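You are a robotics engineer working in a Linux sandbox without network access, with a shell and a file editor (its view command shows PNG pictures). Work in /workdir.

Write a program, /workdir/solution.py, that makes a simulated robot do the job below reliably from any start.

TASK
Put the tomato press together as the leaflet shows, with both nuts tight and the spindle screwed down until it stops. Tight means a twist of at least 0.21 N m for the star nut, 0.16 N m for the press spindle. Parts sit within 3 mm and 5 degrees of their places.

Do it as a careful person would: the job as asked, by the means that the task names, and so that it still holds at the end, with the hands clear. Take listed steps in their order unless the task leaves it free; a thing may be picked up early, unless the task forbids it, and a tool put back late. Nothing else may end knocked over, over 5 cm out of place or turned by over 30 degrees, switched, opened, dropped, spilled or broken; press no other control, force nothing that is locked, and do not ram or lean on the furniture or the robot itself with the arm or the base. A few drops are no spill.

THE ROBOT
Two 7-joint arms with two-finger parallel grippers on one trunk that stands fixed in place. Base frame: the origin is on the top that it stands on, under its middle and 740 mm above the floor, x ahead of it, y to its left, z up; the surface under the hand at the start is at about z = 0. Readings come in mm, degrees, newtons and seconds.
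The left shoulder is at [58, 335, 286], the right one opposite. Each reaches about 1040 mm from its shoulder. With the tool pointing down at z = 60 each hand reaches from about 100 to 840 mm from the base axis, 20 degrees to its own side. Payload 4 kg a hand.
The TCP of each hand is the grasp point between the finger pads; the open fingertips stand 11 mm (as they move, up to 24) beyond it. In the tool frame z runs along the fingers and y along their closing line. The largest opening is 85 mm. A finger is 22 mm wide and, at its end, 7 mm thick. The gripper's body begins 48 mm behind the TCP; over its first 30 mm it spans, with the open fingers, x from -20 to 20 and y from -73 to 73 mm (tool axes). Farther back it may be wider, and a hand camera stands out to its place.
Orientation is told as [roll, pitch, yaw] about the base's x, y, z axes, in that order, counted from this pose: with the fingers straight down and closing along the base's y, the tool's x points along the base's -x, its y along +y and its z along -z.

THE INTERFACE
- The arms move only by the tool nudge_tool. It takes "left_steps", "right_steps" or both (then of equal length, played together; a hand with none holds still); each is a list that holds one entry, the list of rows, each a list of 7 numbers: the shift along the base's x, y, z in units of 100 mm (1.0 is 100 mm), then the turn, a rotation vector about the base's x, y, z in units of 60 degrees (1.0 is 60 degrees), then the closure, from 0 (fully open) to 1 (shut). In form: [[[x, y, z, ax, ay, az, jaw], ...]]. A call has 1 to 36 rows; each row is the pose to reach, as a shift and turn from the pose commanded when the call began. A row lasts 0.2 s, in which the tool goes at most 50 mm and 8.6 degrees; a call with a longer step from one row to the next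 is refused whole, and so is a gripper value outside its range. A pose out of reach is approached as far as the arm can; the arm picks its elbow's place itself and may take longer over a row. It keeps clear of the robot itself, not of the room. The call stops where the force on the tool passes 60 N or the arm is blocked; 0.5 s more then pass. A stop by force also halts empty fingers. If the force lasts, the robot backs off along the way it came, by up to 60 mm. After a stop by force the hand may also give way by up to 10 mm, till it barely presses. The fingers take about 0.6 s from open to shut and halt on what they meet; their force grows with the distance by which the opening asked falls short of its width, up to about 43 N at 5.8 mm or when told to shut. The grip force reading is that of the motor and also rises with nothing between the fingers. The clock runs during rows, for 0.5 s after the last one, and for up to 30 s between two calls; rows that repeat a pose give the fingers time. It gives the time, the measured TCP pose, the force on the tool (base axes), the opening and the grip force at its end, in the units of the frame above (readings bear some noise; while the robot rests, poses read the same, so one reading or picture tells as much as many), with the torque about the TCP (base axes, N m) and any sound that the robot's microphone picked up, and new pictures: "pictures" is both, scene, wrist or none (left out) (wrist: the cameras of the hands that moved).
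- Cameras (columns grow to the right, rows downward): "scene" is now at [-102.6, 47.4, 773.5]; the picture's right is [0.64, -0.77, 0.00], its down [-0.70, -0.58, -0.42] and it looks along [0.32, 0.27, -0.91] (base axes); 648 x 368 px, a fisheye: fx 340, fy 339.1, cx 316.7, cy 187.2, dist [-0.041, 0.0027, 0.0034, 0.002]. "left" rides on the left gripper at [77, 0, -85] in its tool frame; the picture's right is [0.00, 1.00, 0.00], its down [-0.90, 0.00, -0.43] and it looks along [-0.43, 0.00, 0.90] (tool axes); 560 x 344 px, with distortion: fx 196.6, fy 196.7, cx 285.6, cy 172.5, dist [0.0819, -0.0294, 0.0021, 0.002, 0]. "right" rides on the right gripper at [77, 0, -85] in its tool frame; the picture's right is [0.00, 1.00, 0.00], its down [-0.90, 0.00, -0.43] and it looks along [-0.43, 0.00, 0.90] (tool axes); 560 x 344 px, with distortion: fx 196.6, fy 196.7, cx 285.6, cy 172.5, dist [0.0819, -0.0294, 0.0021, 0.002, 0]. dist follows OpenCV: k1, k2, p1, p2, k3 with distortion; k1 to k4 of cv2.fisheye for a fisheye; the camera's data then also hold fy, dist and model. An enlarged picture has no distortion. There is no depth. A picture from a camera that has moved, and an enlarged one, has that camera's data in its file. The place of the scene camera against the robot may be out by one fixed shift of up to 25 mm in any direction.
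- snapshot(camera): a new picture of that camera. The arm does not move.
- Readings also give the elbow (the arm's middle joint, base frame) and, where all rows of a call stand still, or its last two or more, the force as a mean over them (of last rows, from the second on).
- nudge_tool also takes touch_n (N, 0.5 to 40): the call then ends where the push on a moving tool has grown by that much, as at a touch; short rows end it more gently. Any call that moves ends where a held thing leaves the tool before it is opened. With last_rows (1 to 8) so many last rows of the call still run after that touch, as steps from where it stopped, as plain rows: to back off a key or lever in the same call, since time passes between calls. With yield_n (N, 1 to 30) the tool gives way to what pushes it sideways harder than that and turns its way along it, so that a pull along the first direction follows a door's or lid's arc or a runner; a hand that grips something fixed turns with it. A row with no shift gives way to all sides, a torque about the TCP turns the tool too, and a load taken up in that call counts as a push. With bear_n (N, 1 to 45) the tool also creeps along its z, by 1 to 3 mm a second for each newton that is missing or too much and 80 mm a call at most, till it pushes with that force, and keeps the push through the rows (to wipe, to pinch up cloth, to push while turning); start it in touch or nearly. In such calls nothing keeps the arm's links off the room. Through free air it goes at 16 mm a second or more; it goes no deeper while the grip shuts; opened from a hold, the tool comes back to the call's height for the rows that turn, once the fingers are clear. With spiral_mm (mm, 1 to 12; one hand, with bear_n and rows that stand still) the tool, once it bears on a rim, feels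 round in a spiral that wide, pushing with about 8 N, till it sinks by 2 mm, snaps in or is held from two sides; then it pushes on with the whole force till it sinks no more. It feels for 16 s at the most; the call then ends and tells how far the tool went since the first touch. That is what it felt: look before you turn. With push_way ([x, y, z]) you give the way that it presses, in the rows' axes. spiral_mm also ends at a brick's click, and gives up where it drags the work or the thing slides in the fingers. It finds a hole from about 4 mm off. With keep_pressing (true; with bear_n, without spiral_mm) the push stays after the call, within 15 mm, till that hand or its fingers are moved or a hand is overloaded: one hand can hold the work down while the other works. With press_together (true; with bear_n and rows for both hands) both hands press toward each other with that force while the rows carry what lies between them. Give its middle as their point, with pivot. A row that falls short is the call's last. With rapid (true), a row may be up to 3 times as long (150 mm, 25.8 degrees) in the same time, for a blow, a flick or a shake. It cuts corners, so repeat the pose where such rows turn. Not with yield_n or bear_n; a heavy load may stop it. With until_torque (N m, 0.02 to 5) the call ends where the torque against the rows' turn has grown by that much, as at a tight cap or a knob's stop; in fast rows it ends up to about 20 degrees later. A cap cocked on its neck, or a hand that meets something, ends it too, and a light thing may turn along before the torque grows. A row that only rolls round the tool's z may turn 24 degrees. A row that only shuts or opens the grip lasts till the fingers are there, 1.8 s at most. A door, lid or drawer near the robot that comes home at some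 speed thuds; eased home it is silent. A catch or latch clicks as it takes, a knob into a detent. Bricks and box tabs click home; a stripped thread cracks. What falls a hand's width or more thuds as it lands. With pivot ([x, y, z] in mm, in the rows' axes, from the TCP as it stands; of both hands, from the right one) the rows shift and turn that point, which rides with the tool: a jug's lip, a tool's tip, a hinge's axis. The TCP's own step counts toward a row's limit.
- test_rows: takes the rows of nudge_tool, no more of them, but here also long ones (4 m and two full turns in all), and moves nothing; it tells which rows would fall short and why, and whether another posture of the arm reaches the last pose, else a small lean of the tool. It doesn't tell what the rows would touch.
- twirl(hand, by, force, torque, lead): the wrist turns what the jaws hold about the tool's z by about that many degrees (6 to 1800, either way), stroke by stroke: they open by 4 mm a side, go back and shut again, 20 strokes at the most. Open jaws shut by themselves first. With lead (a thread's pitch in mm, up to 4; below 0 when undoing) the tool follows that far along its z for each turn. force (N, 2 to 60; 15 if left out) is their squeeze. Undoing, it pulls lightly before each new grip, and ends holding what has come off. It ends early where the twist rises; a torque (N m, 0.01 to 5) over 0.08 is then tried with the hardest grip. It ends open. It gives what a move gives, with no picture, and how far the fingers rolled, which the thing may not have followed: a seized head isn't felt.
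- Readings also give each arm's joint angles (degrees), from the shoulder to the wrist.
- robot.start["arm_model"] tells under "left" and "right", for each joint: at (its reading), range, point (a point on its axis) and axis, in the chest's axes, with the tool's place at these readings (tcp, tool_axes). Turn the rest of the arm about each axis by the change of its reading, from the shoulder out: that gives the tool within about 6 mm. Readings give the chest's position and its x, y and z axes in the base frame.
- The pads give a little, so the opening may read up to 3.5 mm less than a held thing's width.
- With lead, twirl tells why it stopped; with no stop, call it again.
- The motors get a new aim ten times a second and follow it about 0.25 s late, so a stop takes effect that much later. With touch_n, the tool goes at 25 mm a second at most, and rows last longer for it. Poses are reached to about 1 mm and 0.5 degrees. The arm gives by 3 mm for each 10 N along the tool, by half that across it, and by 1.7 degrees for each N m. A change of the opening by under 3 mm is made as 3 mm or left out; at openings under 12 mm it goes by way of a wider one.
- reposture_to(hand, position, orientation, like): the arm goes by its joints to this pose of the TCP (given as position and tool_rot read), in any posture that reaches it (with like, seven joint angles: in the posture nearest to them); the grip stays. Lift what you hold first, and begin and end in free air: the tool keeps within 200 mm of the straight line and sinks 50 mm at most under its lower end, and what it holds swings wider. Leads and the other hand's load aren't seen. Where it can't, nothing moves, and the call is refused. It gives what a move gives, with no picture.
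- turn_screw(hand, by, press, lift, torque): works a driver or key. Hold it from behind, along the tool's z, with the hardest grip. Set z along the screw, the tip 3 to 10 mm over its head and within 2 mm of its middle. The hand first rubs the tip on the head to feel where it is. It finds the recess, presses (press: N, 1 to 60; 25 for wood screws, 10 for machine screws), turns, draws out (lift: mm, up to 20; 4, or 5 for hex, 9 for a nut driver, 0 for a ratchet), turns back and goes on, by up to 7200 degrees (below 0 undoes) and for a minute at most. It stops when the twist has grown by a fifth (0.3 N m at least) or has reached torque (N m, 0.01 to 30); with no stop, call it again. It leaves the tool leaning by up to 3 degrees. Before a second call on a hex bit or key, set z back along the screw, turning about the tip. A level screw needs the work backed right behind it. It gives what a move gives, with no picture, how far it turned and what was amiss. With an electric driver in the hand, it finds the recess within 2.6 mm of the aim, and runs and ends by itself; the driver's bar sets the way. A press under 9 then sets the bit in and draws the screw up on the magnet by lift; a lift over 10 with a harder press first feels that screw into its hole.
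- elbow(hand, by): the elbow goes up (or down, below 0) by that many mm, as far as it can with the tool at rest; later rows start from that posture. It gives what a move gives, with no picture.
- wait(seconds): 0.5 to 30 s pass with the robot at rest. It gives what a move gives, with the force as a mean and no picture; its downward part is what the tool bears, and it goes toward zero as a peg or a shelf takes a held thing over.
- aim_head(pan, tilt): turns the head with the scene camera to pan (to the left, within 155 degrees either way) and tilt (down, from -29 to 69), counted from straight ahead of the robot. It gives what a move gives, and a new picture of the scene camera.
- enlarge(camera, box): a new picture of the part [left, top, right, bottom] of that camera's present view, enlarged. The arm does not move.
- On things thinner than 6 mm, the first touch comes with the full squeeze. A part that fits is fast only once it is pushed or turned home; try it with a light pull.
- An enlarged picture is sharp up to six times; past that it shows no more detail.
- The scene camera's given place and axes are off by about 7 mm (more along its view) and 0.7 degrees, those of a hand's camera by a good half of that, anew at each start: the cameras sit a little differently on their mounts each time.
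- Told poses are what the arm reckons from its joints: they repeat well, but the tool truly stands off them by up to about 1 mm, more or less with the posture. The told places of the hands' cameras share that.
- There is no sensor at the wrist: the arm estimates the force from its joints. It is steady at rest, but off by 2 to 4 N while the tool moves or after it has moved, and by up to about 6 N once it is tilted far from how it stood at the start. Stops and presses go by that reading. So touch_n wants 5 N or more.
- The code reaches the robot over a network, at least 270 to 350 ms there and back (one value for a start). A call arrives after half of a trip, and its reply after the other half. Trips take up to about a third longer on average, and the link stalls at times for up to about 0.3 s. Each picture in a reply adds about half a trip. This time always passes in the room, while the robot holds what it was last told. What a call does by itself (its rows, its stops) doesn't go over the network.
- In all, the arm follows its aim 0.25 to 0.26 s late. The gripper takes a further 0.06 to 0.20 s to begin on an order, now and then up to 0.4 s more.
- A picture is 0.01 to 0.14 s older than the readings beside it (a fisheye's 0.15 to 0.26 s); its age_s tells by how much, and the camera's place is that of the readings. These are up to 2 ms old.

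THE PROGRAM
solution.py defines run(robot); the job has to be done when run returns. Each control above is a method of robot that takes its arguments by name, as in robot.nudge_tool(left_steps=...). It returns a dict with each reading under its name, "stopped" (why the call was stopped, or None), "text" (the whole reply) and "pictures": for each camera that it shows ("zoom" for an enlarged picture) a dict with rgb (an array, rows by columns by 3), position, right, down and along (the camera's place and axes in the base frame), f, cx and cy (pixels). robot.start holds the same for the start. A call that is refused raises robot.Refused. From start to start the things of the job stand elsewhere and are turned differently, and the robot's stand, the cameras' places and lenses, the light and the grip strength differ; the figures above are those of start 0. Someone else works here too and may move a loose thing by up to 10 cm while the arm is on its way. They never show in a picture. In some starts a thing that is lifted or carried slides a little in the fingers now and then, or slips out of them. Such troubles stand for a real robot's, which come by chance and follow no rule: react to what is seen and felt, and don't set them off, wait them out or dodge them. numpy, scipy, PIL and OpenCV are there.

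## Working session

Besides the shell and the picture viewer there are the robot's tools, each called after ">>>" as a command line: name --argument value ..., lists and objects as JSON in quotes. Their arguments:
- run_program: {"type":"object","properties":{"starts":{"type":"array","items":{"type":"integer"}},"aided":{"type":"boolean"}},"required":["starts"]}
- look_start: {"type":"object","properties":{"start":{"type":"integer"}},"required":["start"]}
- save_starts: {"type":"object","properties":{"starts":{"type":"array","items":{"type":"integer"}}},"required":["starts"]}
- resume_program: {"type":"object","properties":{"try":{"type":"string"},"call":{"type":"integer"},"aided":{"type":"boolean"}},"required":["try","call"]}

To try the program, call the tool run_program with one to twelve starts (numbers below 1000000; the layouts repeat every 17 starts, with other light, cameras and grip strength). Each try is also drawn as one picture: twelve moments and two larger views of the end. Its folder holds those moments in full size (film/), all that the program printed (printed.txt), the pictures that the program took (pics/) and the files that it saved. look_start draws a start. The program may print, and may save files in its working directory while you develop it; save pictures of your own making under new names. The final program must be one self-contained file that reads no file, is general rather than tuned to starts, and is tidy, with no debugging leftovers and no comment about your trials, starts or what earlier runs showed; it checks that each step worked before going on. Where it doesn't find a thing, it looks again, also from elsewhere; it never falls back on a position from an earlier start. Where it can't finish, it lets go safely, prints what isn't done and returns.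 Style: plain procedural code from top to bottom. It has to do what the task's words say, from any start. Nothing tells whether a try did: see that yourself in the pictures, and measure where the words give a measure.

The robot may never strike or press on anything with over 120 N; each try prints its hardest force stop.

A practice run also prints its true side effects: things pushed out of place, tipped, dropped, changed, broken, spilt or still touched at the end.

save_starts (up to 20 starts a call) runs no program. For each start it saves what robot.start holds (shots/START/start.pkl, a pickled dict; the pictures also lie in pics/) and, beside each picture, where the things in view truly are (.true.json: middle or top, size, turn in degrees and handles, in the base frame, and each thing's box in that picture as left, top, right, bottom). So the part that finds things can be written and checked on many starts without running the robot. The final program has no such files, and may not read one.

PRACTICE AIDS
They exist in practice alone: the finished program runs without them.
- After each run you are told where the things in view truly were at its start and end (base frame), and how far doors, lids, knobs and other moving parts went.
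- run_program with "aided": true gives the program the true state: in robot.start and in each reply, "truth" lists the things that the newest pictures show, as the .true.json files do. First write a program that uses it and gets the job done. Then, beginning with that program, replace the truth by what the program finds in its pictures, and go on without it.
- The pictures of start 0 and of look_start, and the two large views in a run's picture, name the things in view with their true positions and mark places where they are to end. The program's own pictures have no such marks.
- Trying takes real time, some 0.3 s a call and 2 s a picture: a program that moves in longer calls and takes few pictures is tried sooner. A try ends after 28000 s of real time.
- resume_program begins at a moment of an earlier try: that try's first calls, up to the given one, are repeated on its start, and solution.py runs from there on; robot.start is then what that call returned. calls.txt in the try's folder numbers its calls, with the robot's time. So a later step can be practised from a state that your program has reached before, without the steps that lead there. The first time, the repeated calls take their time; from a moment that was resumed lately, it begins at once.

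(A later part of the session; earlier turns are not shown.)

```bash
cd /workdir && ls && python3 t95.py
```

```text
all.sh
basepar.pkl
build.py
dev.py
devrun.py
e1.py
e2.py
e3.py
e4.py
e5.py
e6.py
e7.py
e8.py
ed.py
f.sh
fingpar.pkl
fix008L.npy
fix008R.npy
lg.sh
loads2
lst.py
mock.py
mont.py
p1.py
p2.py
p3.py
p4.py
p5.py
pics
rep.py
runs
shots
solution.py
src
src_ctx10
src_ctx11
src_ctx12
src_ctx13
src_ctx3
src_ctx4
src_ctx5
src_ctx6
src_ctx7
src_ctx9
st.sh
start0
t1.py
t10.py
t11.py
t12.py
t13.py
t14.py
t15.py
t16.py
t17.py
t18.py
t19.py
t2.py
t20.py
t21.py
t22.py
t23.py
t24.py
t25.py
t26.py
t27.py
t28.py
t29.py
t3.py
t30.py
t31.py
t32.py
t33.py
t34.py
t35.py
t36.py
t37.py
t38.py
t39.py
t4.py
t40.py
t41.py
t42.py
t43.py
t44.py
t45.py
t46.py
t47.py
t48.py
t49.py
t5.py
t50.py
t51.py
t52.py
t53.py
t54.py
t55.py
t56.py
t57.py
t58.py
t59.py
t6.py
t60.py
t61.py
t62.py
t63.py
t64.py
t65.py
t66.py
t67.py
t68.py
t69.py
t7.py
t70.py
t71.py
t72.py
t73.py
t74.py
t75.py
t76.py
t77.py
t78.py
t79.py
t8.py
t80.py
t81.py
t82.py
t83.py
t84.py
t85.py
t86.py
t87.py
t88.py
t89.py
t9.py
t90.py
t91.py
t92.py
t93.py
t94.py
t95.py
tt.py
x1.py
x2.py
x3.py
x4.py
x5.py
x6.py
xlib.py
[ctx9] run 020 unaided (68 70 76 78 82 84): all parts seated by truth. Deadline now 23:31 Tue
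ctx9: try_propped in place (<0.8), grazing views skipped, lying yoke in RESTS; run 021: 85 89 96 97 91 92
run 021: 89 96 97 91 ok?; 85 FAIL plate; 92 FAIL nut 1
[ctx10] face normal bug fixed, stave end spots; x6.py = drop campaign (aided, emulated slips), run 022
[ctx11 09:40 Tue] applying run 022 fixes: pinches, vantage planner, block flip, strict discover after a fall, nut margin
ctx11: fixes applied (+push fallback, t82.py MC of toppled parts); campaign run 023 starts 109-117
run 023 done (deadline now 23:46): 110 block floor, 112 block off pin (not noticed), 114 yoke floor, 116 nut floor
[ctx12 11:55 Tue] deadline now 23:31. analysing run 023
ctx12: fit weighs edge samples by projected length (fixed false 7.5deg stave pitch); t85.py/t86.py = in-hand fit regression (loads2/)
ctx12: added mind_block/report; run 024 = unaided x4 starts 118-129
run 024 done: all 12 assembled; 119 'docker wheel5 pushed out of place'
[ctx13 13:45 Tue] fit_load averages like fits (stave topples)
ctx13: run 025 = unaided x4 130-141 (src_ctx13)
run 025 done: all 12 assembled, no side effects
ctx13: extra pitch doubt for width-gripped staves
unused top ['run', 'force', 'wrap']
default never used shift x
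default never used ring z
default never used ring corners
default never used slab colour
undefined command {'refusal'}
default never used seats_for place
default never overridden load_room skip
default never used on_table margin
unused local settle {'bare'}
default never overridden draw_back length
shadows fit_load {'guesses'}
2452 lines; >140: 15 >150: 4 max 159 >120 156
[385, 524] [253, 448]
```

```bash
cd /workdir && cat build.py && cat ed.py && cat tt.py && wc -l src/*.py && cat dev.py | head -80 && cat devrun.py | head -80
```

```text
"""build.py [FILE]: src/*.py (+ devrun.py + FILE) -> solution.py;  build.py final: strip dev lines"""
import sys,glob,re
a=sys.argv[1] if len(sys.argv)>1 else None
s=''.join(open(f).read() for f in sorted(glob.glob('/workdir/src/*.py')))
if a=='final': s=''.join(l for l in s.splitlines(True) if not l.rstrip().endswith('#dev'))
else: s+='\n'+open('/workdir/devrun.py').read()+(open(a).read() if a else '')
compile(s,'solution.py','exec'); open('/workdir/solution.py','w').write(s); print(len(s.splitlines()),'lines')
def sub(f,a,b,n=1):
    f='/workdir/src/'+f+'.py' if '.' not in f else f
    s=open(f).read(); assert s.count(a)>=1,(f,a); open(f,'w').write(s.replace(a,b) if n==0 else s.replace(a,b,n))
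def redo(f,name,text):
    """replace the top-level function 'name' in file f by text"""
    import re
    f='/workdir/src/'+f+'.py'; s=open(f).read(); a=s.index('def '+name+'(')
    m=re.search(r'\n\n\n(?=\S)',s[a:]); b=a+m.start()+1 if m else len(s)
    open(f,'w').write(s[:a]+text.strip('\n')+'\n'+s[b:])
from dev import *
S['camera']={}
out=[]
for d in sorted(glob.glob('runs/02[1-5]_start*')):
    row=[]
    for k,hand in ((1,'left'),(3,'right')):
        fs=sorted(glob.glob(d+'/pics/*_zoom.json'))[:2]; f=fs[0 if hand=='left' else 1]
        p=json.load(open(f)); p['rgb']=cv2.imread(f[:-5]+'.png')[...,::-1].copy()
        cam=camera_pose(p); tool=cam@inv(MOUNT)
        S['camera'][hand]=MOUNT; 
        tool_pose=lambda h:tool
        c,sup=true_camera(hand,p)
        row+=[sup,distance(c,MOUNT),angle(c,MOUNT)]
    out.append(row)
out=np.array(out); print(len(out)); print(np.percentile(out,[0,5,50,95,100],axis=0))
    96 src/a_head.py
   155 src/b_shape.py
   195 src/c_see.py
   119 src/d_arm.py
   157 src/e_parts.py
   272 src/f_move.py
    47 src/g_look.py
   442 src/h_find.py
   357 src/i_plan.py
   402 src/j_handle.py
   244 src/k_job.py
  2486 total
import json,pickle,glob,sys,time,os
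for _f in sorted(glob.glob('/workdir/'+os.environ.get('SRC','src')+'/[a-y]_*.py')): exec(compile(open(_f).read(),_f,'exec'))
job_survey=survey
np.set_printoptions(precision=2,suppress=True,linewidth=170)
MOUNT=np.eye(4); MOUNT[:3,:3]=np.array([[0,1,0],[-.9028,0,-.43],[-.43,0,.9028]]).T; MOUNT[:3,3]=77,0,-85
def rawview(p,rgb,fix=np.eye(4),opening=85.2):
    cam=np.eye(4); cam[:3,:3]=np.array([p['right'],p['down'],p['along']]).T; cam[:3,3]=p['position']
    c=cam@fix
    v=dict(told=cam,eye=c[:3,3],axes=c[:3,:3],f=p['f'],centre=np.array([p['cx'],p['cy']])-.5,tone=tones(rgb),rgb=rgb)
    v['open']=np.pad(np.ones((340,556),np.uint8),2)
    if opening is not None: v['open']&=~covered(v,[(hand_solids(opening)[:7],c@inv(MOUNT))],3)
    return v
def loadview(f,fix=np.eye(4),opening=85.2):
    return rawview(json.load(open(f[:-4]+'.json')),cv2.imread(f)[...,::-1].copy(),fix,opening)
def setfix(v,fix):
    c=v['told']@fix; v['eye']=c[:3,3]; v['axes']=c[:3,:3]
def overlay(v,items,sc=2,others=(),gamma=1):
    im=cv2.resize((255*(v['rgb'][...,::-1]/255.)**gamma).astype('u1'),None,fx=sc,fy=sc,interpolation=cv2.INTER_CUBIC)
    for n,(sh,pose) in enumerate(items):
        i=shown_edges(sh,pose,v,others); i=i[in_sight(v,apply(pose,sh['points'][i]))] if len(i) else i; px=project(v,apply(pose,sh['points'][i]))[0]
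        for p in (px+.5)*sc-.5: cv2.circle(im,(int(round(p[0])),int(round(p[1]))),1,[(0,255,0),(255,255,0),(255,0,255),(0,255,255)][n%4],-1)
    return im
def sheet(ims,cols,f='/workdir/pics/a.png'):
    H=max(i.shape[0] for i in ims);W=max(i.shape[1] for i in ims)
    M=np.zeros(((len(ims)+cols-1)//cols*H,cols*W,3),np.uint8)
    for k,i in enumerate(ims): M[k//cols*H:k//cols*H+i.shape[0],k%cols*W:k%cols*W+i.shape[1]]=i
    cv2.imwrite(f,M)
def plane(v,o,a,b,ur,vr,s,gs=10,gamma=1):
    U,V=np.meshgrid(np.arange(ur[0],ur[1],1/s),np.arange(vr[0],vr[1],1/s))
    im=lookup(v['rgb'][...,::-1].copy(),project(v,np.array(o)+U[...,None]*np.array(a)+V[...,None]*np.array(b))[0])
    im=(255*(im/255.)**gamma).astype('u1'); g=im.copy()
    for x in range(-600,600,gs):
        cv2.line(g,(int((x-ur[0])*s),0),(int((x-ur[0])*s),5000),(0,255,255),1);cv2.line(g,(0,int((x-vr[0])*s)),(5000,int((x-vr[0])*s)),(0,255,255),1)
    im=cv2.addWeighted(im,.75,g,.25,0)
    for x in range(-600,600,gs):
        cv2.putText(im,str(x),(int((x-ur[0])*s)-8,10),0,.33,(255,255,0));cv2.putText(im,str(x),(0,int((x-vr[0])*s)+3),0,.33,(255,255,0))
    return im
from scipy.optimize import least_squares
import builtins
def parfit(build,par,free,views,fixes=None,reaches=(4,3,2,1.5,1,.7,.7),verbose=True):
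    """build(par)->[(shape,pose)]; fixes: name->list of views whose hand-eye twist is par[name+i]"""
    G=globals(); par=dict(par)
    def setcams(p):
        for n,vs in (fixes or {}).items():
            for v in vs: setfix(v,twist(np.array([p[n+str(i)] for i in range(6)])*np.repeat([1,np.pi/180],3)))
    for reach in reaches:
        rec=[]; G['round']=lambda x:(rec.append(builtins.round(x)),rec[-1])[1]
        items=build(par); setcams(par); obs=[]
        for v in views:
            for n,(sh,pose) in enumerate(items):
                if 'only' in v and n not in v['only']: continue
                i=shown_edges(sh,pose,v,[(s['solids'],q) for m,(s,q) in enumerate(items) if m!=n and 'only' not in v])
                if len(i): i=i[in_sight(v,apply(pose,sh['points'][i]))]
                if len(i)<3: continue
                px,nm,off,cl,dp=find_edges(v,apply(pose,sh['points'][i]),sh['along'][i]@pose[:3,:3].T,reach)
                obs.append((v,n,i,px+nm*off[:,None],nm,np.sqrt(cl)*dp/v['f']))
        def res(x):
            p=dict(par,**dict(zip(free,x))); it=iter(rec); G['round']=lambda x:next(it)
            items=build(p); setcams(p)
            return np.concatenate([((project(v,apply(items[n][1],items[n][0]['points'][i]))[0]-px)*nm).sum(1)*w for v,n,i,px,nm,w in obs]+[(x-x0)*.05])
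        x0=np.array([par[k] for k in free],float)
        r=least_squares(res,x0,loss='cauchy',f_scale=reach/5,max_nfev=6,diff_step=None)
        par.update(zip(free,r.x)); del G['round']
    setcams(par)
    if verbose: print('med',np.median(np.abs(r.fun)).round(3),{k:float(np.round(par[k],2)) for k in free})
    return par
def told_mount(start,hand):
    d=pickle.load(open(f'/workdir/shots/{start}/start.pkl','rb')); S['read']=d; p=d['pictures'][hand]
    return inv(tool_pose(hand))@rawview(p,p['rgb'])['told']
def six(p,n): return twist(np.array([p[n+str(i)] for i in range(6)])*np.repeat([1,np.pi/180],3))
def fingers(p):
    L=[]
    for s in (1,-1):
        m=np.array([1,s,1])
        for pts in ([[11,p['yi'],6],[11,p['yi'],p['zb']],[11,p['yo'],p['zb']],[11,p['yo'],p['zt']],[11,p['yi'],p['zt']]],
                    [[-11,p['fy'],6],[-11,p['fy'],-20]],[[7,p['fy'],p['zf']],[-6,p['fy'],p['zf']]],
                    [[11,0,p['mv']],[11,p['m1'],p['mz']],[11,p['m2'],p['mz']],[11,p['m2'],p['mz']-2.5]]):
            L.append((np.array(pts)*m,X))
        L.append((closed(ring(p['hr'],0,8))[:,[2,0,1]]+[11,s*p['hy'],p['hz']],X))
    return make_shape([cuboid(-1,1,-1,1,-200,-199,'dark','')],L,1.5)
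import pickle,time,sys
NAMES={'basket stave':'stave','basket hoop':'hoop','press base':'base','press yoke':'yoke','pressing plate':'plate','star nut':'nut','thrust block':'block'}
def log(*a):
    open('log.txt','a').write('%.0f '%S['read']['t']+' '.join(str(np.round(x,1)) if isinstance(x,(float,np.ndarray,np.floating)) else str(x) for x in a).replace('\n',' | ')+'\n')
def truths():
    t=S.get('truth') or []
    return t['things'] if isinstance(t,dict) else t
def check(thing):
    c=[t for t in truths() if NAMES.get(t['name'])==thing['kind']]
    if not c: return ''
    t=min(c,key=lambda t:np.linalg.norm(np.array(t['centre'])-middle_of(thing)))
    return 'TRUE-est %s yaw %s tilt %s z %s'%(np.round(np.array(t['centre'])-middle_of(thing),1),t['yaw'],t['tilt'],t['foot_top_z'])
def keep(hand,reply):
    S['truth']=reply.get('truth'); picture=reply['pictures']['zoom']
    p=dict(picture,hand=hand,gap=gap(hand),tool=tool_pose(hand),tag=sys._getframe(2).f_code.co_name,t=S['read']['t'],camera=S['camera'][hand],keys=[k for k in reply],q={h:joints(h) for h in SIDE},
           things=[{k:v for k,v in t.items() if k!='bounds'} for t in S['things']],truth=truths(),table=S['table'])
    p['rgb']=cv2.imencode('.png',p['rgb'])[1]
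    S['npic']=S.get('npic',-1)+1; log('    pic',S['npic'],p['tag'])
    pickle.dump(p,open('views%02d.pkl'%(S['npic']//70),'ab'))
BASES={0: [209.0, 643.0], 1: [393.0, 300.0], 2: [322.0, 300.0], 3: [393.0, 229.0], 4: [252.0, 229.0], 5: [266.0, 540.0], 6: [274.0, 492.0], 7: [393.0, 300.0], 8: [266.0, 490.0], 9: [266.0, 590.0], 10: [193.0, 593.0], 11: [266.0, 490.0], 12: [266.0, 590.0], 13: [100.0, 606.0], 14: [266.0, 590.0], 15: [322.0, 300.0], 16: [393.0, 300.0]}
def layout(robot):
    t=robot.start['truth']; t=t['things'] if isinstance(t,dict) else t
    c=[x['centre'][:2] for x in t if x['name']=='press base'][0]
    return min(BASES,key=lambda s:np.linalg.norm(np.array(BASES[s])-c))
```

```bash
cd /workdir && cat src/a_head.py src/g_look.py src/d_arm.py
```

```text
"""Put the tomato press together: plate, thrust block, ten staves, hoop, yoke, two nuts, spindle.

Lengths are in mm and angles in degrees. A pose is a 4x4 matrix in the robot's base frame.
"""
import functools

import cv2
import numpy as np
from scipy.spatial.transform import Rotation

cv2.setNumThreads(1)

S = {}  # everything that the program knows; filled in by run()

X, Y, Z = np.eye(3)
DOWN = np.diag([-1.0, 1.0, -1.0, 1.0])  # the tool with its fingers straight down


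# ---------------------------------------------------------------- poses

def shift(x=0.0, y=0.0, z=0.0):
    pose = np.eye(4)
    pose[:3, 3] = x, y, z
    return pose


def turn(axis, degrees):
    return twist(np.r_[0, 0, 0, np.asarray(axis, float) * np.radians(degrees)])


def twist(six):
    """The pose with this shift and this rotation vector (radians)."""
    pose = shift(*six[:3])
    pose[:3, :3] = cv2.Rodrigues(np.array(six[3:], float))[0]
    return pose


def inv(pose):
    return np.linalg.inv(pose)


def apply(pose, points):
    """Points carried by one pose, or by each of a stack of poses."""
    return points @ np.swapaxes(pose[..., :3, :3], -1, -2) + pose[..., None, :3, 3]


def unit(v):
    return v / np.maximum(np.linalg.norm(v, axis=-1, keepdims=True), 1e-9)


def rotvec(a, b):
    """The turn from pose a to pose b, about the base's axes, in degrees."""
    r = b[..., :3, :3] @ np.swapaxes(a[..., :3, :3], -1, -2)
    sine = np.stack([r[..., 2, 1] - r[..., 1, 2], r[..., 0, 2] - r[..., 2, 0], r[..., 1, 0] - r[..., 0, 1]], -1) / 2
    size = np.arctan2(np.linalg.norm(sine, axis=-1), (np.trace(r, axis1=-2, axis2=-1) - 1) / 2)
    return np.degrees(unit(sine + 2e-9 * Z) * size[..., None])


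def distance(a, b):
    return np.linalg.norm(a[..., :3, 3] - b[..., :3, 3], axis=-1)


def angle(a, b):
    return np.linalg.norm(rotvec(a, b), axis=-1)


def lean(pose):
    """How far the pose's z axis is from plumb, up or down."""
    return np.degrees(np.arccos(np.minimum(np.abs(pose[..., 2, 2]), 1)))


def tilt_of(pose):
    """How far the pose's z axis is from straight up."""
    return np.degrees(np.arccos(np.clip(pose[..., 2, 2], -1, 1)))


def heading(v):
    return np.degrees(np.arctan2(v[..., 1], v[..., 0]))


def wrap(degrees):
    return (degrees + 180) % 360 - 180


def grid(*axes):
    return np.stack(np.meshgrid(*axes, indexing='ij'), -1).reshape(-1, len(axes)).astype(float)


def span(low, high, step):
    return np.linspace(low, high, int(np.ceil((high - low) / step)) + 1)


def ring(radius, z=0.0, corners=32, phase=0.0):
    a = np.radians(phase + np.arange(corners) * 360 / corners)
    return np.c_[radius * np.cos(a), radius * np.sin(a), np.full(corners, float(z))]



# ---------------------------------------------------------------- looking

def camera_pose(picture):
    pose = shift(*picture['position'])
    pose[:3, :3] = np.array([picture['right'], picture['down'], picture['along']]).T
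    return pose


def make_view(hand, tool, picture, opening):
    """A picture with its camera's place; 'open' marks the pixels that the hand leaves free."""
    camera = tool @ S['camera'][hand]
    view = dict(eye=camera[:3, 3], axes=camera[:3, :3], f=picture['f'], centre=np.array([picture['cx'], picture['cy']]) - 0.5,
                tone=tones(picture['rgb']), tool=tool, hand=hand)
    view['rgb'] = picture['rgb']  #dev
    view['open'] = np.pad(np.ones(np.array(picture['rgb'].shape[:2]) - 4, np.uint8), 2)
    if opening is not None:
        view['open'] &= ~covered(view, [(hand_solids(opening, 15)[:7] + [cuboid(0, 38, -24, 24, -100, -66)], tool)], 2)
    return view


def look(hand, points=None):
    """A view from the hand's camera, enlarged so far that it still holds these points."""
    lens = S['robot'].start['pictures'][hand]
    size = np.array(lens['rgb'].shape[1::-1])
    low, high = np.zeros(2), size
    if points is not None:
        local = apply(inv(tool_pose(hand) @ S['camera'][hand]), points)
        pixels = (1.03 * lens['f'] * local[:, :2] / np.maximum(local[:, 2:], 1) + [lens['cx'], lens['cy']]).clip(0, size)
        half = size / 2 * np.clip(((np.ptp(pixels, axis=0) + 8) / size).max(), 1 / 6, 1)
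        middle = ((pixels.min(0) + pixels.max(0)) / 2).clip(half, size - half)
        low, high = middle - half, middle + half
    reply = S['robot'].enlarge(camera=hand, box=np.round(np.r_[low, high]).astype(int).tolist())
    for thing in filter(None, S['held'].values()):
        thing['pose'] = tool_pose(thing['hand']) @ thing['grip']
    keep(hand, reply)  #dev
    return make_view(hand, tool_pose(hand), reply['pictures']['zoom'], gap(hand))


def true_camera(hand, picture):
    """Where the camera sits on the tool, from a picture of the open fingers."""
    view, marks = make_view(hand, tool_pose(hand), picture, None), finger_marks()
    shifts = grid(*[span(-14, 14, 0.9)] * 3)
    best = shifts[edge_scores(marks, view['tool'], shifts @ view['tool'][:3, :3].T, view, 3, 200)[0].argmax()]
    seen, support = fit(marks, view['tool'] @ shift(*best), [view], [2, 2, 2, 0.15, 0.15, 0.15], reaches=(1, 0.7, 0.5, 0.4))
    return inv(seen) @ view['tool'] @ S['camera'][hand], support

# ---------------------------------------------------------------- the arms

SIDE = {'left': 1, 'right': -1}
OTHER_HAND = {'left': 'right', 'right': 'left'}


def arm_foot(hand):
    return np.array(S['arm'][hand]['point'][0][:2])


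@functools.cache
def joint_table(hand):
    """For each joint: its reading in the arm's model, a point on its axis, the axis, and that as a cross product."""
    model = S['arm'][hand]
    axes = unit(np.array(model['axis'], float))
    return [(at, np.array(point), axis, np.cross(np.eye(3), axis)) for at, point, axis in zip(model['at'], model['point'], axes)]


def forward(hand, q):
    """Tool poses, joint places and joint axes for a stack of joint angles."""
    rot, move = np.eye(3) * np.ones((len(q), 1, 1)), S['chest']
    places, axes = np.zeros((2, len(q), 7, 3))
    for j, (at, point, axis, cross) in enumerate(joint_table(hand)):
        places[:, j], axes[:, j] = rot @ point + move, rot @ axis
        a = np.radians(q[:, j] - at)[:, None, None]
        rot = rot + rot @ (np.sin(a) * cross + (1 - np.cos(a)) * (cross @ cross))
        move = places[:, j] - rot @ point
    tool = np.eye(4) * np.ones((len(q), 1, 1))
    tool[:, :3, :3] = rot @ np.array(S['arm'][hand]['tool_axes']).T
    tool[:, :3, 3] = rot @ np.array(S['arm'][hand]['tcp']) + move
    return tool, places, axes


def solve(hand, goals, q, rounds):
    """Joint angles for the goals by least joint motion from q, as the arm itself finds them."""
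    limits = np.array(S['arm'][hand]['range']) + [2, -2]
    limits[3, 0] = 14
    for n in range(rounds + 1):
        tool, places, axes = forward(hand, q)
        error = np.hstack([(goals[..., :3, 3] - tool[:, :3, 3]) / 300, np.radians(rotvec(tool, goals))])
        if n == rounds or np.abs(error).max() < 2e-4:
            return q, 300 * np.linalg.norm(error, axis=1), places
        jac = np.concatenate([np.cross(axes, tool[:, None, :3, 3] - places) / 300, axes], 2)
        step = (jac @ np.linalg.solve(np.swapaxes(jac, 1, 2) @ jac + 5e-4 * np.eye(6), error[..., None]))[..., 0]
        step *= np.minimum(1, 0.4 / np.maximum(np.abs(step).max(1, keepdims=True), 1e-9))
        q = np.clip(q + np.degrees(step), limits[:, 0], limits[:, 1])


def tool_pose(hand):
    pose = shift(*S['read'][hand + '_position'])
    pose[:3, :3] = Rotation.from_euler('xyz', S['read'][hand + '_tool_rot'], degrees=True).as_matrix() @ DOWN[:3, :3]
    return pose


def joints(hand):
    return np.array(S['read'][hand + '_joint angles'], float)


def gap(hand):
    return S['read'][hand + '_finger_gap']


def force(hand):
    return np.array(S['read'][hand + '_wrist_force'], float)


def line(a, b, mm=46.0, degrees=8.0):
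    """Poses along the straight way from a to b, without a itself."""
    rot = rotvec(a, b)
    count = int(max(1, np.ceil(distance(a, b) / mm), np.ceil(np.linalg.norm(rot) / degrees)))
    poses = []
    for part in np.arange(1, count + 1) / count:
        pose = twist(np.r_[0, 0, 0, np.radians(rot) * part]) @ a
        pose[:3, 3] = a[:3, 3] + part * (b[:3, 3] - a[:3, 3])
        poses.append(pose)
    return poses



def command(name, **arguments):
    """Work one of the robot's controls. Returns why it stopped short or was refused, if so."""
    try:
        S['read'] = getattr(S['robot'], name)(**arguments)
    except S['robot'].Refused as refusal:
        log('  REFUSED', name, refusal)  #dev
        return str(refusal)
    if S['read']['stopped'] and 'as was asked' not in S['read']['stopped']: log('  STOPPED', name, S['read']['stopped'])  #dev
    if 'sound' in S['read']['text'] or 'heard' in S['read']['text']: log('  SOUND', S['read']['text'][-200:])  #dev
    return S['read']['stopped']


def play(hand, poses, **options):
    """Send the hand through these poses. Returns why it stopped short, if it did."""
    poses = np.array(poses)
    while len(poses):
        start = tool_pose(hand)
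        rows = np.c_[(poses[:36, :3, 3] - start[:3, 3]) / 100, rotvec(start, poses[:36]) / 60]
        steps = np.diff(np.vstack([np.zeros(6), rows]), axis=0)
        allowed = (np.linalg.norm(steps[:, :3], axis=1) < 0.499) & (np.linalg.norm(steps[:, 3:], axis=1) < 0.143)
        count = np.r_[allowed, False].argmin()
        if not count:
            return 'the arm fell short'
        rows = np.c_[rows[:count], np.full(count, S['jaw'][hand])]
        stopped = command('nudge_tool', **{hand + '_steps': [rows.tolist()]}, **options)
        if stopped:
            return stopped
        poses = poses[count:]
    return None


def aim_jaws(hand, opening):
    """The opening that the hand takes up during its next move."""
    S['jaw'][hand] = float(np.clip(1 - opening / 85, 0, 1))


def set_jaws(hand, opening):
    aim_jaws(hand, opening)
    play(hand, [tool_pose(hand)] * 2)
```

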